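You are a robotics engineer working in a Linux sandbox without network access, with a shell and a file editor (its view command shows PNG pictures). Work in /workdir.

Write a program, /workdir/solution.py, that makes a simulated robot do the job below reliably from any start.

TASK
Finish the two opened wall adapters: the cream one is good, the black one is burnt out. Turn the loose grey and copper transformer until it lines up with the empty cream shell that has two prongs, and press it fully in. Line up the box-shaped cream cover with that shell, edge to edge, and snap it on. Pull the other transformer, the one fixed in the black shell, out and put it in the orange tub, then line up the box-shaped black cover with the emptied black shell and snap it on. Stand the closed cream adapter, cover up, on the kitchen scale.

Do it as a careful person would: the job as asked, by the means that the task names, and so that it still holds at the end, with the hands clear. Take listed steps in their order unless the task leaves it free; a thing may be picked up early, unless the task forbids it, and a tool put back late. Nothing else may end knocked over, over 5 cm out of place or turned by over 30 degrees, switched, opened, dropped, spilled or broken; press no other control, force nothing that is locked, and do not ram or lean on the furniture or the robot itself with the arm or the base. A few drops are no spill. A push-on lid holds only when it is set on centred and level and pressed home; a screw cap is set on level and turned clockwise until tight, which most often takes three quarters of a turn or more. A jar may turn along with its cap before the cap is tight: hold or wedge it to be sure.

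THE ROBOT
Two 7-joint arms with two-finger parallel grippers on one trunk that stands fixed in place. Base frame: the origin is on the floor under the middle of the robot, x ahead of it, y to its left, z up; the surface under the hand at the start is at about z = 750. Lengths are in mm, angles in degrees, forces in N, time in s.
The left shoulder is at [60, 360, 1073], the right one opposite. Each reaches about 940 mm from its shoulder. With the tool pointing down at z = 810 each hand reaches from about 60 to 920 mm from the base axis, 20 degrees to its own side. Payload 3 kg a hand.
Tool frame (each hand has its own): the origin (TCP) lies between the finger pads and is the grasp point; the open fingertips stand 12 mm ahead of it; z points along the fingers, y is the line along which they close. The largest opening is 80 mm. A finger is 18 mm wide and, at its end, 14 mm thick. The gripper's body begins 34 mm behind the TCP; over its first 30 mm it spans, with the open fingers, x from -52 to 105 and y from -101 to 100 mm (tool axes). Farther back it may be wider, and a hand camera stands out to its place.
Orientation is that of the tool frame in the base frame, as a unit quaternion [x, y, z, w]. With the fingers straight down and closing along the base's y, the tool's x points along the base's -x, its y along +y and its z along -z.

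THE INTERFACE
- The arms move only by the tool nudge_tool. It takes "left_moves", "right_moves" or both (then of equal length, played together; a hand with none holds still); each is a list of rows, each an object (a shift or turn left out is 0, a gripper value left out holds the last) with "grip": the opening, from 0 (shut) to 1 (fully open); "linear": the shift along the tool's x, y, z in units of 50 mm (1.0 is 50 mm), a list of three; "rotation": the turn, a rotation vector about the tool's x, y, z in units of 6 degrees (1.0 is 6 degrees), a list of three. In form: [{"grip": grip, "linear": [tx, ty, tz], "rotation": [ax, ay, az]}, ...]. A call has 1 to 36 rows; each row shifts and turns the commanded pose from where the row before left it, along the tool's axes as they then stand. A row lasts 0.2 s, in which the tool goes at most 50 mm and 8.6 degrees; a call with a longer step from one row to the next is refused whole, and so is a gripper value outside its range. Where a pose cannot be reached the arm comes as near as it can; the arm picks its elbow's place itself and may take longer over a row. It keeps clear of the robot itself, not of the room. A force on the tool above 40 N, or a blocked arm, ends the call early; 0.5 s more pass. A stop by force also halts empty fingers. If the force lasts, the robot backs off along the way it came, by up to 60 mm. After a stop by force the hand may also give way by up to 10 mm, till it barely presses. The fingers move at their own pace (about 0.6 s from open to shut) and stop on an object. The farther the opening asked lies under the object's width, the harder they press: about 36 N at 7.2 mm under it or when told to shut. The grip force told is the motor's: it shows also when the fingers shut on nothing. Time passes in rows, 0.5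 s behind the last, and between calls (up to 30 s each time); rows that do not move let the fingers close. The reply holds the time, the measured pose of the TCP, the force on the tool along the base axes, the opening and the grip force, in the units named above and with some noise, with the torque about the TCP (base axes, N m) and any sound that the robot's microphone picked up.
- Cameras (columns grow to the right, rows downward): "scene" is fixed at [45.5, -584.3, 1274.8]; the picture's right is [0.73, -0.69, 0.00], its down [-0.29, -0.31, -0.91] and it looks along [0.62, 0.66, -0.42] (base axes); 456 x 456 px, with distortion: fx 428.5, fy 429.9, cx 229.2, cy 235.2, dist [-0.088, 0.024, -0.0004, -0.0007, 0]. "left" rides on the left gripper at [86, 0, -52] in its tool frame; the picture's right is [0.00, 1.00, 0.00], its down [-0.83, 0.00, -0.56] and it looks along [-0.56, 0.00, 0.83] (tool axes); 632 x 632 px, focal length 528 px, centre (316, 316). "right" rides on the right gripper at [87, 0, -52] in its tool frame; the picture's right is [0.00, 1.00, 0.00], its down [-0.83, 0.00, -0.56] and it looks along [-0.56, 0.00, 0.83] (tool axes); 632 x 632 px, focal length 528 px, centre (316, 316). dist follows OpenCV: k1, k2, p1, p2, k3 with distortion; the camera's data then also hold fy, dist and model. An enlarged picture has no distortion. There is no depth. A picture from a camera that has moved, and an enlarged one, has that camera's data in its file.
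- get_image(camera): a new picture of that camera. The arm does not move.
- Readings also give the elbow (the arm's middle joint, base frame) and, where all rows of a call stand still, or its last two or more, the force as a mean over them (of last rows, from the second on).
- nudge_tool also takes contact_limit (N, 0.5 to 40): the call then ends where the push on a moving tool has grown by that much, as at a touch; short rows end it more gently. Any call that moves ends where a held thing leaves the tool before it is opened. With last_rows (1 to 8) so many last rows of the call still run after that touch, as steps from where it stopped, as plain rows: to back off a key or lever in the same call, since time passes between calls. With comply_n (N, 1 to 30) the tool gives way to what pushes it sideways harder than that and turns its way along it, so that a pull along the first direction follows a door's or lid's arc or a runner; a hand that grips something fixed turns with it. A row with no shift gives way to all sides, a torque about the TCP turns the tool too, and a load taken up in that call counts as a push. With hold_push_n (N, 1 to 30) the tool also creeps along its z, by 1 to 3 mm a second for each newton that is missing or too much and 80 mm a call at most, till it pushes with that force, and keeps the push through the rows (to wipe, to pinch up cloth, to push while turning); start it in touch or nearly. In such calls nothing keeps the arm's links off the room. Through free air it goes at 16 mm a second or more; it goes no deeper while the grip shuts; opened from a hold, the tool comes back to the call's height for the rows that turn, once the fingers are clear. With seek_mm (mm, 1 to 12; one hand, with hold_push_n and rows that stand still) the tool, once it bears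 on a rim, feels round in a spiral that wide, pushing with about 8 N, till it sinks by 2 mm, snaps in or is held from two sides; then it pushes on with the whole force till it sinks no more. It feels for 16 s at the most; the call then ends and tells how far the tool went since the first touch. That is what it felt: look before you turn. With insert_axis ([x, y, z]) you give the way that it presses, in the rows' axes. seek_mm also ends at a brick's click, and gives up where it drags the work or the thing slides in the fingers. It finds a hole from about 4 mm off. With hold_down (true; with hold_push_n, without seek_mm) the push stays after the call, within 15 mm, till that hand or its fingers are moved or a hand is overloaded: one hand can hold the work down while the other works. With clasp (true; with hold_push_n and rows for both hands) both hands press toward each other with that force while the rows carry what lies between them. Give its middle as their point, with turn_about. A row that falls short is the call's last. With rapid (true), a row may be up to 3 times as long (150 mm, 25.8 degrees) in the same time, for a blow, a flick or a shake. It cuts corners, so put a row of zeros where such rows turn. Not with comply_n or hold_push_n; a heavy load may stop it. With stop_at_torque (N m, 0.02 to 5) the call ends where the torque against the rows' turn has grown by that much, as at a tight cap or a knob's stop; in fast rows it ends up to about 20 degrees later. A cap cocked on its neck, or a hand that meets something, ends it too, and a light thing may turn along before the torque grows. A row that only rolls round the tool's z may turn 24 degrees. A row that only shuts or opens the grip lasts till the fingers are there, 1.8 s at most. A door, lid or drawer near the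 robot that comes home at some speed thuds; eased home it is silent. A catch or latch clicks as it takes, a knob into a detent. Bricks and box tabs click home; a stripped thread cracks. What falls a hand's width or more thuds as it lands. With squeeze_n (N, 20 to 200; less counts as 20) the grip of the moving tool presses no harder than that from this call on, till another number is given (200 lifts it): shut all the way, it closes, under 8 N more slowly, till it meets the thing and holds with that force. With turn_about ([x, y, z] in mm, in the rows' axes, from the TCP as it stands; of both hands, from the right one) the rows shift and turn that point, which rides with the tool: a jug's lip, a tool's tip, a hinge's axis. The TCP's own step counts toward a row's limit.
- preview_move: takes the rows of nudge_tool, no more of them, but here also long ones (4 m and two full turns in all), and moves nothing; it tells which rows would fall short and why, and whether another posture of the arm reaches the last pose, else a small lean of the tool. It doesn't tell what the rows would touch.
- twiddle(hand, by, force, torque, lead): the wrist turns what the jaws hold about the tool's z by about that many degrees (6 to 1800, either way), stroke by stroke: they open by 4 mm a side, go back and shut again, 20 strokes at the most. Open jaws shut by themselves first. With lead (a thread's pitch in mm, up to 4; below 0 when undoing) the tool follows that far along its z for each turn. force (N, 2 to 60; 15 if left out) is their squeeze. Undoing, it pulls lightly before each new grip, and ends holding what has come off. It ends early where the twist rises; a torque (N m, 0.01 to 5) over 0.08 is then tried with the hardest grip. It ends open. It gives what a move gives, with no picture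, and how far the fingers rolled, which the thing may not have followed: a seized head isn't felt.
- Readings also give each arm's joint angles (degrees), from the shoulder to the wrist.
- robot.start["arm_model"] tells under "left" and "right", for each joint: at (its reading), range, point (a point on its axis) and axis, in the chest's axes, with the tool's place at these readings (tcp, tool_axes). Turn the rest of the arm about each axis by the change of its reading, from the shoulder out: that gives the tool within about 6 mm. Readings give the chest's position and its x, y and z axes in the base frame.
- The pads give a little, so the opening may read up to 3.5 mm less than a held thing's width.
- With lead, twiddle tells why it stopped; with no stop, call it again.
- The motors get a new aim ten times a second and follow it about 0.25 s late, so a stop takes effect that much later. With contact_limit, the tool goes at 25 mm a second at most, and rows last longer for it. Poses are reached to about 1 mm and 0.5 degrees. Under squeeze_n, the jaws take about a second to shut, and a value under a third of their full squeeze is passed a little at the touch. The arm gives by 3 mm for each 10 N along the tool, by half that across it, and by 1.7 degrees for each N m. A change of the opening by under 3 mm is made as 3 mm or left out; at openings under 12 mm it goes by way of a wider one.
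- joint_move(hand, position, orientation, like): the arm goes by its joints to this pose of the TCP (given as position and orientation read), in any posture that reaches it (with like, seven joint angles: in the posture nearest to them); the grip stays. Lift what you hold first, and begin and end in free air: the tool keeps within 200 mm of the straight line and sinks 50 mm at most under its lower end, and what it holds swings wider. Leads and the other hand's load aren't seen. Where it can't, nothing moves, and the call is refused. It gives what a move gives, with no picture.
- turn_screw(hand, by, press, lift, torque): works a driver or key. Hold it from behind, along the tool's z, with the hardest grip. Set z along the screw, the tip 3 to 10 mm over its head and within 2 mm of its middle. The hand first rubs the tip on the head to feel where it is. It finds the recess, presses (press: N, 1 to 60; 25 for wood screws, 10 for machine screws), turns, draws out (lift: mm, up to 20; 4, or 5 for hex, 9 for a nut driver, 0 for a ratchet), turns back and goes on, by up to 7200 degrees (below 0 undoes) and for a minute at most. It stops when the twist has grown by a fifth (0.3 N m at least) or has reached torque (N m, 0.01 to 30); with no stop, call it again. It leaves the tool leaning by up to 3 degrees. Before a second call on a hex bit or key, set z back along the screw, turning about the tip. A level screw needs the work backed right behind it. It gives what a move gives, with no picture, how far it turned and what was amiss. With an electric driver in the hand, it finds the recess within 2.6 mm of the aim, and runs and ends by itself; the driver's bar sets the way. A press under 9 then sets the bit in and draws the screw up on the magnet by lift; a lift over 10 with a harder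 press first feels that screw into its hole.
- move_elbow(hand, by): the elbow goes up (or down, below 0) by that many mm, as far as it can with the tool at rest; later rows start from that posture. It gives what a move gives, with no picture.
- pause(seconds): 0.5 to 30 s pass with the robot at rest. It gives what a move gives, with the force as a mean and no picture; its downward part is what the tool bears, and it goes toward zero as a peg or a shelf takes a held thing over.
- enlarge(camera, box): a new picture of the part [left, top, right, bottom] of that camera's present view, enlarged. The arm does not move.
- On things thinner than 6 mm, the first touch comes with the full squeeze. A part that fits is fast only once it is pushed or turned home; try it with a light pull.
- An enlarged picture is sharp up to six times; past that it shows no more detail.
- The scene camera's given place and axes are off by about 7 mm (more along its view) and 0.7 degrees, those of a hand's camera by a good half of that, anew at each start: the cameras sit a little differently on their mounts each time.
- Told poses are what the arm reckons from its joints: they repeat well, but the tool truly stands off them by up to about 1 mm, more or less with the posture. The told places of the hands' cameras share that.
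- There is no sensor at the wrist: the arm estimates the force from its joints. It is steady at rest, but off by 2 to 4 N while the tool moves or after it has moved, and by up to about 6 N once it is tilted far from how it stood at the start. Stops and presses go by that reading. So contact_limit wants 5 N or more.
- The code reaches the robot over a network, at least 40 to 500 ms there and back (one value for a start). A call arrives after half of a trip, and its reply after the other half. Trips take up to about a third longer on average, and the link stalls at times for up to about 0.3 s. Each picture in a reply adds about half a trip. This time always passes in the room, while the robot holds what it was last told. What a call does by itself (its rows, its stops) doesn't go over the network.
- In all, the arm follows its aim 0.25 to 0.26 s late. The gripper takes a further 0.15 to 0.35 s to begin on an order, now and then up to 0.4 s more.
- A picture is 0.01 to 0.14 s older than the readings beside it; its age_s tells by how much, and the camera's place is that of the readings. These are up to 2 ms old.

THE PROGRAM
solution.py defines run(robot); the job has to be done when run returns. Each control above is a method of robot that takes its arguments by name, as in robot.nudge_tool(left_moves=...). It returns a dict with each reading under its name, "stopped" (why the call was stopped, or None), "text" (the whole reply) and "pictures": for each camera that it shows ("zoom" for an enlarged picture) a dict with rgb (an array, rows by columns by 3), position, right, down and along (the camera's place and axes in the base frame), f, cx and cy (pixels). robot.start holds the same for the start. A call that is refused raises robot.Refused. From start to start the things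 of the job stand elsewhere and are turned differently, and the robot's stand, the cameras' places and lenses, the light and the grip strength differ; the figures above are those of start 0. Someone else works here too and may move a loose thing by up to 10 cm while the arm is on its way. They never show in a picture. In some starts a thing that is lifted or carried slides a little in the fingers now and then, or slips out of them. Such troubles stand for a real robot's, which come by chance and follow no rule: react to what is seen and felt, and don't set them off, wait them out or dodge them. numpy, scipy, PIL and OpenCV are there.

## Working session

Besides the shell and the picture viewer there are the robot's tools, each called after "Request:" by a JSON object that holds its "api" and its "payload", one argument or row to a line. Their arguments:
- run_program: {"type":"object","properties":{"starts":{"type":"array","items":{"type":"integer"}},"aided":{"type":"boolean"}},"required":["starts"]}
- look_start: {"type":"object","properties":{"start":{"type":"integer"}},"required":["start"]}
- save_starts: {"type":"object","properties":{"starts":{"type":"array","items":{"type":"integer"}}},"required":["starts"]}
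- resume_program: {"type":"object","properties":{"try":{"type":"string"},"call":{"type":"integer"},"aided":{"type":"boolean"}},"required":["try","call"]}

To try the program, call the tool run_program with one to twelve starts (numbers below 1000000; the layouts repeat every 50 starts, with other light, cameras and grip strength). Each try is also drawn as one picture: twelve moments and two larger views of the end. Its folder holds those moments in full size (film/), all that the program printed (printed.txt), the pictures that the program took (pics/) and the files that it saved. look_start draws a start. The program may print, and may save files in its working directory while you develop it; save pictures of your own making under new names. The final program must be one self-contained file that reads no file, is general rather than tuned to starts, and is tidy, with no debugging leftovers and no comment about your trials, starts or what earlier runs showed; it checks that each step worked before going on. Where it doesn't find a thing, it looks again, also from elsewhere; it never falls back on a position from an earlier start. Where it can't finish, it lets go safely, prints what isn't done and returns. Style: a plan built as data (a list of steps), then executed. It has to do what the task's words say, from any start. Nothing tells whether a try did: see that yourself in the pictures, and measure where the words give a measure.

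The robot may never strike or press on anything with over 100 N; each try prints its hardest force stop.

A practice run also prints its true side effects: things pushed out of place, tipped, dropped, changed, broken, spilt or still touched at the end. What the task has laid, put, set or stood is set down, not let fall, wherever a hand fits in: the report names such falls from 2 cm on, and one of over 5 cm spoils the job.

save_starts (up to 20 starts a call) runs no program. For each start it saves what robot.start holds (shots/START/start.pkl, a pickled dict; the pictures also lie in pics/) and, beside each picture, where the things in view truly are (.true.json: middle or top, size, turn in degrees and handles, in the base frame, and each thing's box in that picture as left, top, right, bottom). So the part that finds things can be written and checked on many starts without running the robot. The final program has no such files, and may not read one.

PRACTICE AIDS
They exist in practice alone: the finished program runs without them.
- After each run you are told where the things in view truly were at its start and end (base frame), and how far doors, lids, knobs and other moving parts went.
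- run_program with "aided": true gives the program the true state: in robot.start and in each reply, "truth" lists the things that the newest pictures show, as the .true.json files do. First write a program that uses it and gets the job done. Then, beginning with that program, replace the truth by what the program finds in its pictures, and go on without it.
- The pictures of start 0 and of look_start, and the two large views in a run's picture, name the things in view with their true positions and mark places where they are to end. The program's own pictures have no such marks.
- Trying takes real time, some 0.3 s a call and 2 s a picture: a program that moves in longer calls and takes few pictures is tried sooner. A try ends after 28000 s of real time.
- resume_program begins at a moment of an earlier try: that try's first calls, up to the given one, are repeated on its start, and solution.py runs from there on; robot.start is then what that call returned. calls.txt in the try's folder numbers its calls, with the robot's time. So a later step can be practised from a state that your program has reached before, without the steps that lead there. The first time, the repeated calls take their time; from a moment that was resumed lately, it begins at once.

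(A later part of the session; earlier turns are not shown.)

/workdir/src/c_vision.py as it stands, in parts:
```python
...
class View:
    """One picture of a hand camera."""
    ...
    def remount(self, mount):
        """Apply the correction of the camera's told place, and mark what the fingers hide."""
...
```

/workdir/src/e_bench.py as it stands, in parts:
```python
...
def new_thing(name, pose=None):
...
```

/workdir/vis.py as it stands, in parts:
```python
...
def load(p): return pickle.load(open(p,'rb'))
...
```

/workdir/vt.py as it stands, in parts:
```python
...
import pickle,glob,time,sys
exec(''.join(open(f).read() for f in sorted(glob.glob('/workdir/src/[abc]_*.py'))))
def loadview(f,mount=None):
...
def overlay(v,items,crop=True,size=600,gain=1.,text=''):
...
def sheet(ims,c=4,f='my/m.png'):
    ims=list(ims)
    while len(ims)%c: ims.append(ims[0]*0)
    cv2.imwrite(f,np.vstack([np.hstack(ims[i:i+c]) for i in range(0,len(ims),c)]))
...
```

```bash
cd /workdir; wc -l src/*; cut -c1-210 runs/016_start0/log.txt | grep -v '  look' | head -215
```

```text
   78 src/a_geometry.py
  168 src/b_shapes.py
  291 src/c_vision.py
  127 src/d_arms.py
  125 src/e_bench.py
  310 src/f_worker.py
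  218 src/g_job.py
   78 src/z_dev.py
 1395 total
[0] STEP find the things t 0 cpu 0
[1]     l 8  (399.2 479.9 1050.0 y-0.0 l0.2) F [-0.3, -1.8, -1.9] w 80.0 j7 -13.3 
[2]     r 5  (478.9 -400.2 1112.6 y-0.1 l30.0) F [2.0, 1.7, -0.6] w 80.0 j7 -3.8 
[4]     r 7  (478.2 -139.1 1111.4 y0.1 l30.1) F [1.7, 0.4, -2.1] w 80.0 j7 22.1 
[6]     r 5  (670.0 -129.4 1128.2 y0.2 l14.8) F [1.6, 0.3, -2.0] w 80.0 j7 20.7 
[8]     r 7  (659.4 -390.5 1128.3 y0.1 l15.1) F [0.6, 0.8, 0.1] w 80.0 j7 -3.0 
[10]     r 8  (399.3 -479.6 1051.1 y-0.0 l0.4) F [-0.2, -0.2, -0.2] w 80.0 j7 -14.4 
[11]     l 5  (478.3 399.6 1111.2 y0.3 l29.7) F [-2.9, 0.1, 0.4] w 80.0 j7 -3.7 
[13]     l 7  (478.5 138.3 1111.1 y-0.3 l30.4) F [-2.2, 0.8, -0.7] w 80.0 j7 22.0 
[15]     l 5  (671.0 130.5 1125.9 y0.2 l15.1) F [-1.3, 0.2, 0.7] w 80.0 j7 21.1 
[17]     l 7  (659.9 389.8 1127.5 y-0.1 l14.9) F [-2.9, -2.0, 1.7] w 80.0 j7 -2.6 
[18]   IDENT {'tub': '(834.3 263.0 750.0 y92.2 l0.0)', 'scale': '(825.1 51.4 750.0 y-90.2 l0.0)', 'open black adapter': '(594.2 21.9 750.0 y-89.8 l0.0)', 'loose transformer': '(555.4 -193.0 750.0 y115.8 l0.0)',
[18]   IDENT {'black cover': '(602.2 171.4 750.0 y-90.1 l0.0)'} 5.1s
[18] STEP check the left camera t 20.1 cpu 29
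[19]     l 7  (617.2 154.3 1039.0 y-49.5 l30.1) F [-2.1, -1.1, 2.0] w 80.0 j7 -20.0 
[20]   REC v009 black cover True (602.1 168.7 750.0 y-90.0 l0.0) moved 2.8 0.1 ERR(1.3 2.1 0.0 y-0.0) tilt0 0.78/1.0 0.68/1.0 0.0s
[21]     l 14  (597.6 162.5 863.2 y50.9 l0.1) F [-1.5, 0.0, 0.6] w 80.0 j7 70.9 
[23]     l 9  (610.4 167.0 987.2 y-9.3 l25.0) F [-2.1, 0.5, -0.4] w 80.0 j7 10.3 
[25]     l 10  (578.8 228.8 904.0 y-69.6 l9.9) F [-0.7, 0.0, -0.7] w 80.0 j7 -65.4 
[27]     l 9  (594.7 160.6 853.3 y-129.2 l10.0) F [0.1, -0.4, -1.1] w 80.0 j7 -85.3 
[29]     l 9  (560.8 176.5 884.4 y170.1 l34.2) F [-1.7, -0.1, -0.5] w 80.0 j7 -61.3 
[30]   CAL 5 [-1.  -0.   1.2] [ 0.33 -0.15  0.12] (599.1 170.3 750.0 y-90.2 l0.0) misfit 0.32
[30] STEP check the right camera t 64.5 cpu 29
[31]     l 26  (399.1 478.5 1050.7 y0.3 l0.3) F [0.5, -1.5, -0.9] w 80.0 j7 -14.3 
[32]     r 7  (633.8 -356.1 1042.5 y29.4 l29.7) F [1.5, 1.1, 0.3] w 80.0 j7 -22.6 
[33]   REC v015 cream cover True (615.0 -369.8 750.0 y-89.9 l0.0) moved 2.4 0.0 ERR(-0.2 -5.0 0.0 y0.1) tilt0 0.96/1.0 0.69/1.0 0.0s
[34]     r 14  (612.9 -362.6 864.0 y-71.4 l0.4) F [0.5, 1.2, 1.5] w 80.0 j7 67.4 
[36]     r 9  (623.2 -370.1 988.4 y-10.9 l25.2) F [0.7, 2.0, -0.9] w 80.0 j7 7.1 
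[38]     r 10  (570.7 -420.0 904.3 y49.4 l9.9) F [0.5, 0.4, 1.2] w 80.0 j7 -70.4 
[40]     r 9  (612.5 -359.9 854.8 y108.6 l9.7) F [0.6, 1.3, 1.2] w 80.0 j7 -90.0 
[42]     r 9  (573.0 -362.4 885.8 y169.1 l34.3) F [-1.7, -0.7, 0.1] w 80.0 j7 -49.9 
[43]   CAL 5 [-3.3  5.1  1.6] [ 0.01  0.13 -0.13] (620.1 -370.4 750.0 y-89.8 l0.0) misfit 0.37
[43] STEP press the loose transformer into the cream shell t 86.5 cpu 30
[44]     r 20  (555.9 -193.3 852.4 y25.8 l0.6) F [-0.4, 0.6, -0.2] w 80.0 j7 -7.6 
[45]     r 1  (555.9 -193.6 852.4 y26.0 l0.6) F [-0.5, 0.1, 0.1] w 58.0 j7 -7.7 
[46]   REC v021 loose transformer True (560.9 -196.0 750.0 y115.6 l0.0) moved 6.2 0.2 ERR(-1.0 0.5 0.0 y0.6) tilt0 0.88/0.9 0.74/0.9 0.0s
[47]     r 1  (560.3 -195.7 824.0 y25.5 l0.3) F [-1.0, 0.4, -0.2] w 58.0 j7 -8.6 
[48]     r 1 8 (560.6 -196.4 788.4 y25.5 l0.2) F [0.8, 0.6, 0.8] w 58.0 j7 -8.8 
[49]     r 1  (560.5 -196.5 789.2 y25.7 l0.0) F [-1.1, 0.9, 0.1] w 43.6 j7 -8.4 
[50]     r 2  (560.5 -196.5 789.2 y25.7 l0.0) F [-1.1, 0.8, 0.0] w 43.6 j7 -8.4 
[51]     r 3  (560.9 -196.3 838.9 y25.7 l0.1) F [-0.6, 1.0, -2.8] w 43.6 j7 -8.1 
[52]     r 21  (442.1 -65.7 851.4 y-178.9 l0.2) F [1.1, 0.1, -3.3] w 43.6 j7 -132.1 
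[53]   LOAD v022 loose transformer change [-0.4  0.4  0.3] [-0.1 -0.  -0.1] ERR(0.4 0.9 -0.5 y-0.0) tilt1 0.80/0.9
[53]   REC v022 cream shell True (477.0 -69.3 750.0 y-88.6 l0.0) moved 5.9 0.2 ERR(0.2 0.4 0.0 y0.4) tilt0 0.90/0.8 0.75/0.9 0.0s
[54]     r 3  (475.6 -69.2 830.1 y-178.4 l0.1) F [0.5, 1.0, -3.0] w 43.6 j7 -131.9 
[55]   LOAD v023 loose transformer change [ 0.6  0.7 -0.1] [ 0.4  0.  -0.3] ERR(0.6 1.1 0.0 y0.1) tilt1 0.85/0.9
[56]     r 1  (475.6 -69.4 830.2 y-178.4 l0.1) F [0.8, 0.9, -2.8] w 43.6 j7 -131.9 
[57]     r 2 8 (475.2 -68.2 803.8 y-177.8 l0.6) F [1.0, 0.2, -1.4] w 43.6 j7 -130.6 ["stopped in row 2 (right hand): the force on the tool changed by as much as was asked; the commanded pose now lies on the row
[58]     r 3  (476.0 -68.6 843.9 y-177.8 l0.7) F [0.3, 0.3, -3.7] w 43.6 j7 -134.6 
[58] PRINT Trouble (press the loose transformer into the cream shell): the loose transformer did not come to rest at the right height.
[59]     r 17  (519.6 -190.0 839.2 y60.7 l0.4) F [-0.4, 1.2, -1.6] w 43.6 j7 -37.5 
[60]     r 1 10 (520.4 -189.1 827.0 y60.3 l0.4) F [-0.8, 0.2, -1.9] w 43.6 j7 -36.5 
[61]   LOAD v024 loose transformer change [-1.   0.8  0.6] [ 0.9 -0.  -0. ] ERR(-0.9 1.6 0.5 y-0.2) tilt1 0.76/0.9
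[62]     r 1  (519.3 -190.2 827.2 y60.3 l1.2) F [-1.7, 0.1, -1.7] w 43.6 j7 -37.2 
[63]     r 2 8 (520.1 -188.8 795.1 y60.3 l1.2) F [-0.7, -0.3, -2.3] w 43.6 j7 -36.9 
[64]     r 9 6 (520.2 -189.1 789.4 y60.7 l1.2) F [-0.1, -0.4, -2.5] w 43.6 j7 -37.1 ["stopped in row 5 (right hand): the force on the tool changed by as much as was asked; the commanded pose now lies on the row
[65]     r 1  (520.3 -189.1 789.5 y60.7 l1.2) F [-0.1, -0.4, 0.2] w 57.8 j7 -37.1 
[66]     r 4  (519.7 -190.2 853.5 y60.7 l1.2) F [1.1, -0.3, 0.3] w 57.8 j7 -39.3 
[67]   REC v025 loose transformer True (520.2 -188.6 750.0 y150.7 l0.0) moved 1.4 0.7 ERR(-0.5 1.0 0.0 y-0.3) tilt0 0.89/0.9 0.78/0.9 0.0s
[68]     r 1  (519.7 -189.1 854.3 y60.7 l0.1) F [1.2, -1.7, 0.5] w 57.8 j7 -37.4 
[69]     r 1  (519.6 -188.9 854.3 y60.7 l0.2) F [1.2, -1.6, 0.5] w 57.8 j7 -37.5 
[70]   REC v026 loose transformer True (520.5 -188.7 750.0 y150.7 l0.0) moved 0.3 0.0 ERR(-0.8 0.9 0.0 y-0.3) tilt0 0.90/0.9 0.75/0.9 0.0s
[71]     r 1  (521.0 -188.5 824.4 y60.7 l0.1) F [0.6, -1.1, 0.9] w 57.8 j7 -36.3 
[72]     r 1 8 (520.1 -188.9 788.5 y60.7 l0.2) F [-0.8, 0.9, -0.2] w 57.8 j7 -35.0 
[73]     r 1  (520.0 -189.1 788.9 y60.7 l0.1) F [-0.2, 1.2, 0.2] w 43.6 j7 -34.9 
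[74]     r 2  (520.0 -189.1 788.9 y60.7 l0.3) F [-0.9, 0.4, 0.2] w 43.6 j7 -34.9 
[75]     r 2  (520.6 -189.2 828.5 y60.7 l0.1) F [1.7, 0.9, -2.9] w 43.6 j7 -36.3 
[76]     r 17  (446.3 -70.3 852.6 y-178.7 l0.3) F [0.3, 0.3, -1.6] w 43.6 j7 -132.2 
[77]   LOAD v027 loose transformer change [ 0.4  0.4 -0.2] [-0.1 -0.  -0.1] ERR(0.4 1.0 -0.5 y0.2) tilt1 0.83/0.9
[77]   REC v027 cream shell True (477.4 -69.5 750.0 y-88.7 l0.0) moved 0.5 0.1 ERR(0.4 0.8 0.0 y0.3) tilt0 0.85/0.8 0.73/0.9 0.71/0.8 0.74/0.9 0.42/0.8 0.43/0.8 0.57/0.4 0.50/0.4 0.3s
[78]     r 2  (476.8 -69.5 829.1 y-178.7 l0.3) F [-0.1, 0.3, -1.9] w 43.6 j7 -130.3 
[79]   LOAD v028 loose transformer change [-0.   0.1 -0. ] [ 0.2  0.  -0.3] ERR(0.6 0.6 0.0 y-0.0) tilt1 0.84/0.9
[80]     r 1  (476.2 -68.9 829.6 y-178.3 l0.3) F [-0.3, 0.3, -1.7] w 43.6 j7 -130.7 
[81]     r 2 8 (476.6 -69.8 799.1 y-178.3 l0.4) F [0.2, 0.8, -1.1] w 43.6 j7 -127.5 
[82]     r 9 6 (476.9 -69.6 793.4 y-178.4 l0.5) F [0.3, 0.0, 0.3] w 43.6 j7 -127.2 ["stopped in row 6 (right hand): the force on the tool changed by as much as was asked; the commanded pose now lies on the row'
[83]     r 1  (476.3 -68.7 793.6 y-178.4 l0.5) F [0.4, -0.3, 1.7] w 57.8 j7 -127.1 
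[84]     r 4  (476.7 -69.5 857.8 y-178.4 l0.5) F [0.0, 0.1, 0.6] w 57.8 j7 -133.9 
[85]   REC v029 loose transformer True (475.7 -69.6 753.0 y-88.4 l0.0) moved 0.6 0.4 ERR(0.4 -0.4 -1.0 y0.6) tilt0 0.69/0.8 0.55/0.8 0.28/0.9 0.32/0.8 0.14/0.9 0.25/0.9 0.17/0.8 0.24/0.8 0.4s
[86]     r 1  (475.4 -69.5 829.3 y-178.3 l0.3) F [0.6, 0.0, 1.5] w 57.8 j7 -129.8 
[87]     r 1  (475.4 -69.6 828.6 y-178.4 l0.3) F [-0.1, 0.3, 0.5] w 0.0 j7 -129.8 
[88]     r 1  (475.4 -69.8 811.7 y-178.4 l0.0) F [-0.6, 0.0, 0.5] w 0.0 j7 -128.0 
[89]     r 9 6 (476.2 -69.6 804.3 y-178.4 l0.1) F [-0.7, -1.2, 1.0] w 0.0 j7 -127.2 ["stopped in row 6 (right hand): the force on the tool changed by as much as was asked; the commanded pose now lies on the row
[90]     r 1  (476.3 -69.5 804.1 y-178.4 l0.1) F [-1.6, -2.1, 6.1] w 0.0 j7 -127.1 
[91]     r 1  (476.5 -69.5 804.0 y-178.4 l0.3) F [-1.6, -2.1, 12.7] w 0.0 j7 -127.1 
[92]     r 1  (476.5 -69.5 803.9 y-178.4 l0.3) F [-3.7, -3.2, 18.2] w 0.0 j7 -127.0 
[93]     r 1  (476.6 -69.4 803.8 y-178.4 l0.2) F [-4.3, -3.8, 20.8] w 0.0 j7 -127.0 
[94]     r 1  (476.5 -69.3 804.0 y-178.4 l0.1) F [-5.6, -4.9, 25.7] w 0.0 j7 -127.1 ['heard: snap']
[95]     r 2  (475.5 -70.3 858.6 y-178.4 l0.2) F [1.1, 1.3, 0.5] w 0.0 j7 -133.0 
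[96]     r 1  (475.4 -70.1 858.7 y-178.4 l0.2) F [0.9, 1.3, 0.9] w 79.6 j7 -133.1 
[97]     r 6  (457.7 -61.5 1042.2 y154.8 l30.0) F [-1.2, -1.5, 0.6] w 79.6 j7 -92.4 
[98]   REC v030 open cream adapter True (475.7 -69.8 750.0 y-88.2 l0.0) moved 1.8 0.5 ERR(0.6 -1.1 0.0 y-0.2) tilt0 0.88/0.9 0.75/0.9 0.1s
[98] STEP snap the cream cover on t 156.2 cpu 31
[99]     r 21  (620.5 -369.0 835.7 y0.3 l0.2) F [-0.6, 2.0, 1.3] w 79.6 j7 6.6 
[100]     r 1  (620.4 -369.2 835.7 y0.3 l0.2) F [-0.6, 1.6, 1.5] w 71.5 j7 6.6 
[101]   REC v031 cream cover True (620.2 -370.8 750.0 y-89.8 l0.0) moved 0.5 0.0 ERR(0.8 0.2 0.0 y0.2) tilt0 0.95/1.0 0.74/1.0 0.1s
[102]     r 1  (619.8 -371.5 804.1 y0.3 l0.2) F [0.4, 1.2, -0.9] w 71.5 j7 7.6 
[103]     r 1 8 (620.4 -370.8 770.6 y0.2 l0.5) F [-0.6, 0.3, 0.5] w 71.5 j7 8.9 
[104]     r 1  (620.4 -370.7 770.7 y0.2 l0.5) F [-0.5, 0.3, 0.3] w 59.4 j7 9.0 
[105]     r 2  (620.4 -370.7 770.7 y0.2 l0.5) F [-0.5, 0.3, 0.3] w 59.4 j7 9.0 
[106]     r 3  (620.5 -371.0 829.3 y0.2 l0.5) F [-0.2, -0.2, -0.7] w 59.4 j7 6.6 
[107]     r 17  (506.9 -68.4 852.7 y1.4 l0.2) F [1.4, 0.2, -0.6] w 59.4 j7 42.1 
[108]   LOAD v032 cream cover change [ 0.2 -0.4 -0.2] [-0.4 -0.   0.2] ERR(0.8 0.1 -0.2 y0.6) tilt1 0.86/0.8
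[108]   REC v032 open cream adapter True (476.4 -69.9 750.0 y-88.1 l0.0) moved 0.7 0.1 ERR(0.6 -0.4 0.0 y-0.1) tilt0 0.79/0.8 0.63/0.7 0.48/0.5 0.52/0.5 0.53/0.8 0.64/0.7 0.3s
[109]     r 2  (477.7 -69.7 831.4 y1.8 l1.2) F [1.2, 0.5, 0.1] w 59.4 j7 46.1 
[110]   LOAD v033 cream cover change [ 0.2 -0.2 -0.1] [-0.1  0.  -0.1] ERR(1.2 0.1 -0.6 y1.0) tilt1 0.82/0.8 0.82/0.8 0.36/0.7 0.53/0.8 0.58/0.8 0.39/0.8 0.53/0.8 0.69/0.8 0.26/0.7 0.54/0.8 0.54/0.9 0.53/0.9
[111]     r 1  (476.4 -68.9 831.0 y1.8 l1.2) F [0.2, -0.1, 1.0] w 59.4 j7 46.2 
[112]     r 2 8 (477.2 -69.3 799.9 y1.7 l0.7) F [-0.6, -1.0, 1.6] w 59.4 j7 47.9 
[113]     r 9 6 (477.4 -69.2 794.2 y1.8 l0.7) F [-2.0, -1.7, 1.1] w 59.4 j7 48.4 ["stopped in row 6 (right hand): the force on the tool changed by as much as was asked; the commanded pose now lies on the row's 
[114]     r 1  (477.3 -69.3 794.1 y1.8 l0.7) F [-1.8, -1.9, 0.3] w 72.5 j7 48.4 
[115]     r 4  (476.2 -70.3 858.8 y1.8 l0.7) F [0.8, 0.8, -0.2] w 72.5 j7 42.5 
[116]   REC v034 cream cover True (477.5 -69.4 772.0 y-88.3 l0.0) moved 1.2 0.2 ERR(0.4 0.5 -1.0 y0.7) tilt0 0.87/1.0 0.71/1.0 0.51/0.6 0.50/0.6 0.19/0.7 0.19/0.7 0.11/1.0 0.08/0.9 0.4s
[117]     r 1  (477.6 -68.1 839.4 y1.8 l0.4) F [-0.3, 0.4, -0.1] w 72.5 j7 44.5 
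[118]     r 1  (477.5 -69.1 839.4 y1.7 l0.1) F [-0.4, 0.2, -0.9] w 0.0 j7 43.8 
[119]     r 1  (477.6 -69.2 822.3 y1.7 l0.1) F [-0.1, 1.4, 1.8] w 0.0 j7 45.2 
[120]     r 8 6 (477.6 -68.7 815.0 y1.8 l0.1) F [0.7, 0.3, 0.7] w 0.0 j7 45.8 ["stopped in row 6 (right hand): the force on the tool changed by as much as was asked; the commanded pose now lies on the row's lin
[121]     r 1  (477.8 -68.6 814.8 y1.8 l0.1) F [0.4, -0.4, 7.3] w 0.0 j7 45.9 
[122]     r 1  (477.9 -68.6 814.8 y1.8 l0.2) F [0.0, -0.3, 12.0] w 0.0 j7 45.8 
[123]     r 1  (478.0 -68.6 814.7 y1.8 l0.2) F [-1.3, -1.3, 17.2] w 0.0 j7 45.8 
[124]     r 1  (477.9 -68.9 813.8 y1.8 l0.1) F [-3.2, -2.7, 20.5] w 0.0 j7 45.9 ['heard: snap']
[125]     r 1  (477.9 -68.9 813.8 y1.8 l0.1) F [-3.1, -2.5, 22.6] w 0.0 j7 45.9 
[126]     r 2  (477.4 -69.4 869.8 y1.7 l0.1) F [-0.3, 0.3, 0.1] w 0.0 j7 41.0 
[127]     r 1  (477.4 -69.3 869.9 y1.7 l0.1) F [-0.5, 0.3, 0.2] w 80.0 j7 41.0 
[128]     r 5  (499.5 -67.0 1042.3 y5.0 l30.1) F [2.1, 0.3, -0.4] w 80.0 j7 26.5 
[129]   REC v035 cream adapter True (476.8 -69.5 750.0 y-88.2 l0.0) moved 0.6 0.1 ERR(0.2 0.0 0.0 y-0.2) tilt0 0.95/0.9 0.69/0.9 0.1s
[129] STEP pull the transformer out of the black shell t 196.1 cpu 33
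[130]     r 11  (397.8 -479.9 1048.1 y-0.3 l0.2) F [0.2, 0.3, 0.4] w 80.0 j7 -18.7 
[131]     l 17  (581.8 2.8 1041.0 y-122.5 l29.8) F [-0.8, 1.3, 0.1] w 80.0 j7 -63.9 
[132]   REC v036 open black adapter True (598.6 19.3 750.0 y-90.1 l0.0) moved 5.1 0.4 ERR(0.7 -1.9 0.0 y-0.1) tilt0 0.78/0.9 0.66/0.9 0.1s
[133]     l 9  (599.1 19.7 856.3 y179.9 l0.2) F [-0.1, -0.4, 1.7] w 80.0 j7 -132.0 
[134]     l 1  (599.1 19.8 856.8 y-180.0 l0.2) F [-0.3, -0.5, 0.9] w 58.0 j7 -131.9 
[135]   REC v037 open black adapter True (599.2 20.0 750.0 y-90.1 l0.0) moved 0.9 0.0 ERR(0.0 -1.3 0.0 y-0.1) tilt0 0.88/0.9 0.75/0.9 0.1s
[136]     l 1  (599.5 19.4 827.1 y-180.0 l0.3) F [-2.2, -0.8, -0.4] w 58.0 j7 -130.7 
[137]     l 1 8 (598.6 20.9 791.5 y180.0 l0.4) F [-0.3, -0.2, 1.0] w 58.0 j7 -129.5 
[138]     l 1  (598.6 20.5 792.6 y179.7 l0.4) F [-0.8, -0.2, 1.1] w 43.6 j7 -129.9 
[139]     l 2  (598.6 20.5 792.6 y179.7 l0.5) F [-0.4, -0.3, 1.4] w 43.6 j7 -129.9 
[140]     l 1  (598.6 20.7 810.0 y179.5 l0.4) F [-3.5, -0.4, -3.1] w 43.6 j7 -130.7 
[141]     l 9  (598.6 19.4 831.2 y-115.2 l0.6) F [-1.9, -0.7, -2.8] w 43.6 j7 -73.4 
[142]   LOAD v038 open black adapter change [-1.4  1.1  0.3] [-0.   0.  -0.8] ERR(-0.9 -0.1 0.9 y-0.7) tilt1 0.77/0.8
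[143]     l 1  (598.3 16.9 830.3 y-114.3 l0.6) F [-1.9, 0.0, -2.2] w 43.6 j7 -71.9 
[144]     l 2 8 (598.7 17.0 799.7 y-114.4 l0.8) F [-1.2, -1.2, -2.7] w 43.6 j7 -71.7 
[145]     l 9 6 (598.7 17.7 792.7 y-114.4 l0.7) F [-0.1, -0.7, -1.6] w 43.6 j7 -71.4 ["stopped in row 7 (left hand): the force on the tool changed by as much as was asked; the commanded pose now lies on the row
[146]     l 1  (598.8 17.7 792.8 y-114.4 l0.7) F [-0.3, -0.4, 0.7] w 57.8 j7 -71.4 
[147]     l 4  (599.0 18.1 856.7 y-114.4 l0.7) F [-1.5, 0.2, -2.2] w 57.8 j7 -72.9 
[148]   REC v039 open black adapter True (598.8 20.0 750.0 y-24.1 l0.0) moved 0.7 0.9 ERR(-1.2 0.7 0.0 y-0.1) tilt0 0.80/0.9 0.66/0.9 0.1s
[149]     l 16  (400.1 479.8 1049.0 y0.1 l0.2) F [-3.0, 0.3, 0.2] w 57.8 j7 -18.7 
[150]     r 14  (579.8 -20.8 824.5 y66.1 l27.6) F [-1.2, 1.0, 0.6] w 80.0 j7 -71.0 
[151]     r 1  (580.2 -21.2 824.0 y65.9 l27.8) F [-0.5, 0.6, -0.1] w 80.0 j7 -71.2 
[152]   REC v040 open black adapter True (599.4 18.0 750.0 y-23.1 l0.0) moved 2.0 1.1 ERR(0.1 -0.9 0.0 y0.9) tilt0 0.67/0.9 0.64/0.9 0.64/0.9 0.65/0.9 0.22/0.1 0.17/0.1 0.24/1.0 0.24/0.9 0.4s
[153]     r 1  (587.6 -8.7 798.3 y67.1 l28.4) F [0.0, 0.0, -1.8] w 80.0 j7 -72.2 
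[154]     r 1 8 (593.3 4.2 766.9 y67.0 l27.7) F [-1.9, 1.6, 0.9] w 80.0 j7 -71.3 
[155]     r 1  (593.4 4.2 766.9 y67.0 l27.7) F [-1.7, 1.5, 0.7] w 61.5 j7 -71.3 
[156]     r 2  (593.4 4.2 766.9 y67.0 l27.7) F [-1.7, 1.5, 0.7] w 61.5 j7 -71.3 
[157]     l 13  (623.8 76.5 826.9 y66.8 l54.7) F [-2.9, 0.4, -0.4] w 57.8 j7 48.1 
[158]     l 1  (623.8 76.6 826.8 y66.8 l54.7) F [-2.8, 0.3, -0.5] w 63.8 j7 48.0 
[159]   REC v041 open black adapter True (599.0 19.2 750.0 y-23.6 l0.0) moved 1.3 0.5 ERR(-1.8 -0.5 0.0 y-0.6) tilt0 0.75/0.9 0.64/0.9 0.73/0.9 0.62/0.9 0.29/0.8 0.28/0.8 0.28/0.9 0.32/0.9 0.4s
[160]     l 1  (615.2 55.0 808.7 y66.5 l55.1) F [-3.4, 0.1, -1.9] w 63.8 j7 47.5 
[161]     l 1 8 (601.6 27.2 788.9 y66.3 l55.1) F [-2.7, 1.2, -2.2] w 63.8 j7 46.9 
[162]     l 1  (602.5 27.7 789.0 y66.2 l55.2) F [-2.3, -0.6, -2.8] w 45.8 j7 47.2 
[163]     l 2  (602.5 27.7 789.0 y66.2 l55.2) F [-3.0, 1.0, -1.4] w 45.8 j7 47.2 
[164]     r 1  (593.3 4.5 766.8 y67.1 l27.9) F [-4.3, 1.2, 7.2] w 61.5 j7 -71.4 
[165]     r 1  (593.4 4.6 766.8 y67.2 l27.9) F [-4.5, 1.5, 10.0] w 61.5 j7 -71.4 
[166]     l 1  (602.7 28.0 789.0 y66.3 l55.2) F [-1.0, 0.0, -4.0] w 45.8 j7 47.3 
[167]     r 1  (593.6 4.7 766.8 y67.2 l27.9) F [-5.3, 1.1, 12.2] w 61.5 j7 -71.5 
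[168]     l 1  (602.8 28.0 791.7 y66.3 l54.8) F [-1.6, 0.6, -5.7] w 43.9 j7 47.0 ['heard: pop']
[169]     r 1  (593.5 4.5 766.9 y67.2 l27.8) F [-1.3, 0.6, -0.8] w 80.0 j7 -71.2 
[170]     r 4  (581.9 -24.0 818.3 y67.0 l27.7) F [-0.6, 1.7, -1.1] w 80.0 j7 -71.5 
[171]     l 3  (601.9 28.2 831.3 y66.3 l54.8) F [-1.6, -0.5, -6.5] w 43.9 j7 49.3 
[172]     r 14  (397.2 -479.0 1050.1 y-0.2 l0.5) F [-0.3, 1.7, 0.4] w 80.0 j7 -18.9 
[173]     l 33  (600.8 -6.9 829.4 y11.6 l54.7) F [-3.4, -1.0, -2.8] w 43.9 j7 42.8 ['left hand out of reach, approached as far as the arm can: row 8 (row 8: the arm is stretched; short by 4.0 mm and 5.0 degrees
[173] PRINT Trouble (pull the transformer out of the black shell): the left hand did not get where it was sent (out of reach).
[174]     l 7  (615.3 -90.3 824.8 y59.0 l55.4) F [-2.8, 0.9, -4.8] w 43.9 j7 61.0 
[175]   LOAD v042 burnt transformer change [-1.4  5.7  3.2] [ 9.1  0.  -0.2] ERR(-1.0 4.9 4.1 y-0.4) tilt2 0.56/0.7 0.56/0.7 0.52/0.8 0.57/0.6 0.35/0.8 0.46/0.9 0.20/0.6 0.26/0.8 0.39/0.9 0.44/0.7 0.25/0.8 0.36
[176]     l 2  (614.7 -93.1 819.9 y59.6 l64.2) F [-2.5, 0.6, -5.6] w 43.9 j7 56.7 
[177]   LOAD v043 burnt transformer change [-0.6 -1.2 -2. ] [-1.1 -0.   0.4] ERR(-1.3 1.3 2.3 y-0.3) tilt8 0.89/0.6
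[178]     l 1  (617.1 -91.9 819.7 y58.9 l63.0) F [-4.2, -0.3, -6.8] w 43.9 j7 58.1 
[179]     l 2 8 (616.5 -91.8 790.4 y58.7 l63.1) F [-3.5, 1.7, -3.4] w 43.9 j7 56.2 
[180]     l 9 6 (616.3 -92.0 787.7 y58.9 l63.1) F [-3.9, 1.7, 0.0] w 43.9 j7 56.2 ["stopped in row 4 (left hand): the force on the tool changed by as much as was asked; the commanded pose now lies on the row's 
[181]     l 1  (616.3 -92.0 787.8 y58.9 l63.1) F [-3.8, 1.5, 0.1] w 58.0 j7 56.2 
[182]     l 4  (645.9 -42.3 817.4 y58.7 l63.1) F [-4.1, -0.5, -1.7] w 58.0 j7 56.7 
[183]   REC v044 burnt transformer True (610.2 -103.2 750.0 y-30.3 l0.0) moved 3.2 0.3 ERR(-0.5 0.0 0.0 y-0.3) tilt0 0.90/0.9 0.80/0.9 0.0s
[184]     l 1  (645.8 -42.8 825.0 y58.8 l63.1) F [-3.5, -0.6, -2.3] w 58.0 j7 57.1 
[185]     l 16  (399.8 481.1 1046.9 y0.2 l0.4) F [-0.7, -0.8, -1.9] w 58.0 j7 -22.0 
[186]     r 13  (578.3 -24.8 1037.2 y65.2 l15.1) F [-0.7, 0.1, -0.1] w 80.0 j7 -22.0 
[187]   REC v045 black shell True (597.6 21.3 749.9 y-22.2 l0.2) moved 3.4 0.8 ERR(-2.6 0.4 -0.1 y0.8) tilt0 0.57/0.9 0.49/0.9 0.0s
[187] STEP put that transformer in the orange tub t 282.7 cpu 35
[188]     l 1  (399.8 481.1 1047.3 y0.2 l0.2) F [-1.1, 0.6, -0.5] w 80.0 j7 -21.8 
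[189]     r 13  (399.6 -479.9 1049.7 y0.1 l0.4) F [0.2, 0.4, 1.5] w 80.0 j7 -19.1 
[190]     l 18  (819.5 243.0 1041.7 y-127.3 l30.1) F [-1.9, 0.2, -0.5] w 80.0 j7 -94.0 
[191]   REC v046 tub True (828.9 260.1 750.0 y91.9 l0.0) moved 6.1 0.2 ERR(-0.1 -1.1 0.0 y179.9) tilt0 0.88/1.0 0.84/1.0 0.0s
[192]     l 12  (609.5 -102.9 854.6 y-120.3 l0.2) F [1.0, 0.2, 1.1] w 80.0 j7 -65.2 
[193]     l 1  (610.1 -102.5 854.8 y-120.4 l0.2) F [-0.1, 0.5, 0.3] w 58.0 j7 -65.4 
[194]   REC v047 burnt transformer True (642.7 -142.1 750.0 y-33.1 l0.0) moved 50.7 2.8 ERR(-1.1 0.8 0.0 y-0.1) tilt0 -0.07/0.9 -0.08/0.9 0.85/0.9 0.69/0.9 0.40/0.8 0.42/0.7 0.32/0.3 0.33/0.3 0.82/0.9 0.4s
[195]     l 2  (643.1 -142.2 853.6 y-123.1 l0.1) F [-1.2, 1.6, 0.6] w 58.0 j7 -70.5 
[196]     l 1  (642.8 -142.6 853.7 y-123.1 l0.3) F [-0.8, 2.3, 0.8] w 58.0 j7 -70.3 
[197]   REC v048 burnt transformer True (642.7 -142.0 750.0 y-33.2 l0.0) moved 0.1 0.1 ERR(-1.1 0.9 0.0 y-0.2) tilt0 0.89/0.9 0.76/0.9 0.0s
[198]     l 1  (642.0 -142.0 824.3 y-123.1 l0.2) F [-1.3, -0.7, -1.4] w 58.0 j7 -70.3 
[199]     l 1 8 (643.1 -142.2 789.1 y-123.1 l0.2) F [-3.2, 1.3, 1.4] w 58.0 j7 -70.4 
[200]     l 1  (643.3 -142.0 789.5 y-123.1 l0.1) F [-1.5, 1.7, 2.7] w 43.6 j7 -70.4 
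[201]     l 2  (643.3 -142.0 789.5 y-123.1 l0.1) F [-0.9, 1.3, 1.4] w 43.6 j7 -70.4 
[202]     l 5  (643.1 -141.2 872.1 y-123.1 l0.1) F [-1.2, 1.0, -4.4] w 43.6 j7 -70.8 
[203]     l 22  (806.0 259.8 870.9 y1.8 l0.1) F [-1.7, -2.1, -3.6] w 43.6 j7 12.3 
[204]     l 2 10 (806.9 260.0 833.0 y2.2 l0.1) F [-1.9, 0.8, -1.4] w 43.6 j7 12.8 
[205]   LOAD v049 burnt transformer change [ 0.6 -8.1 -4.2] [-3.   0.   0.4] ERR(-0.2 -6.4 -3.7 y0.5) tilt0 0.73/0.6
[206]     l 1  (806.7 259.9 842.8 y2.2 l0.1) F [-2.1, 1.1, -2.4] w 43.6 j7 12.8 
[207]     l 13  (807.0 264.5 842.8 y-88.3 l3.2) F [-2.2, 1.0, -1.2] w 43.6 j7 -69.1 
[208]     l 1 10 (806.8 266.5 838.1 y-88.6 l2.9) F [-1.8, 0.8, -1.9] w 43.6 j7 -69.5 
[209]   LOAD v050 burnt transformer change [-0.4  8.3  4.4] [ 2.2 -0.  -0.5] ERR(-0.5 2.5 -0.6 y0.3) tilt3 0.72/0.8 0.72/0.8 0.51/0.6 0.58/0.8 0.46/0.6 0.42/0.7 0.58/0.8 0.37/0.7 0.54/0.6 0.36/0.8 0.56/0.7 0.21
[210]     l 1  (807.3 258.6 832.3 y-87.7 l0.8) F [-1.4, 2.7, -1.7] w 43.6 j7 -69.4 
[211]   LOAD v051 burnt transformer change [-0.1 -0.1  0.1] [-0.   0.   0.1] ERR(-0.6 1.0 -0.3 y0.2) tilt1 0.69/0.7 0.69/0.7 0.48/0.6 0.31/0.7 0.49/0.6 0.37/0.7 0.52/0.6 0.63/0.7 0.44/0.6 0.42/0.7 0.39/0.7 0.35
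[212]     l 1  (807.3 258.6 832.0 y-88.2 l0.9) F [-1.2, 2.4, -2.1] w 43.6 j7 -69.9 
[213]     l 2 8 (807.5 258.6 802.4 y-88.2 l1.0) F [-1.1, -0.6, -2.5] w 43.6 j7 -69.4 
[214]     l 9 6 (807.6 259.3 793.9 y-88.1 l0.8) F [-1.2, -0.1, -2.5] w 43.6 j7 -69.5 ["stopped in row 7 (left hand): the force on the tool changed by as much as was asked; the commanded pose now lies on the row
[215]     l 1  (807.6 259.3 794.0 y-88.1 l0.8) F [-1.0, 0.0, 0.0] w 57.6 j7 -69.5 
[216]     l 4  (807.4 258.4 858.5 y-88.1 l0.8) F [-1.5, 0.7, -2.5] w 57.6 j7 -70.0 
[217]   REC v052 burnt transformer False (806.9 259.3 755.0 y1.9 l0.0) moved 0.0 0.0 ERR(-1.3 1.3 1.0 y-0.1) tilt0 0.00/0.0 0.00/0.0 0.0s
```

```bash
cd /workdir; sed -i 's#src/\[abc\]_\*.py#src/[a-g]_*.py#' vt.py; cat >> vt.py <<'E'
def lv(run,n):
    d=pickle.load(open(glob.glob(f'/workdir/runs/{run}*/v{n:03d}.pkl')[0],'rb')); v=View.__new__(View)
    v.rgb=d['rgb'].astype(np.float32); v.focal,v.centre,v.told,v.tool,v.opening=[d[k] for k in ('focal','centre','told','tool','opening')]
    v.remount(d['mount']); v.d=d; v.things=d['things']; v.number=n; return v
def oth(v,*names): return [(new_thing(n).shape,p) for n,p in v.things.items() if n not in names]
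def show(run,items,c=4,size=480,gain=1.4):
    ims=[]
    for n,name in items:
        v=lv(run,n)
        if name is None: ims.append(overlay(v,[],False,size,gain,str(n))); continue
        name=v.d['load'] if name=='L' else name
        ims.append(overlay(v,[(new_thing(name).shape,v.things[name],oth(v,name))],False,size,gain,f'{n} {name}'))
    sheet(ims,c)
E
python - <<'E'
from vt import *
show('016',[(22,'L'),(23,'L'),(29,'loose transformer'),(33,'L'),(40,'open black adapter'),(41,'open black adapter'),(42,'L'),(49,'L'),(45,'black shell'),(50,'L'),(34,'cream cover'),(32,'open cream adapter')])
E
```

```text
(no output)
```

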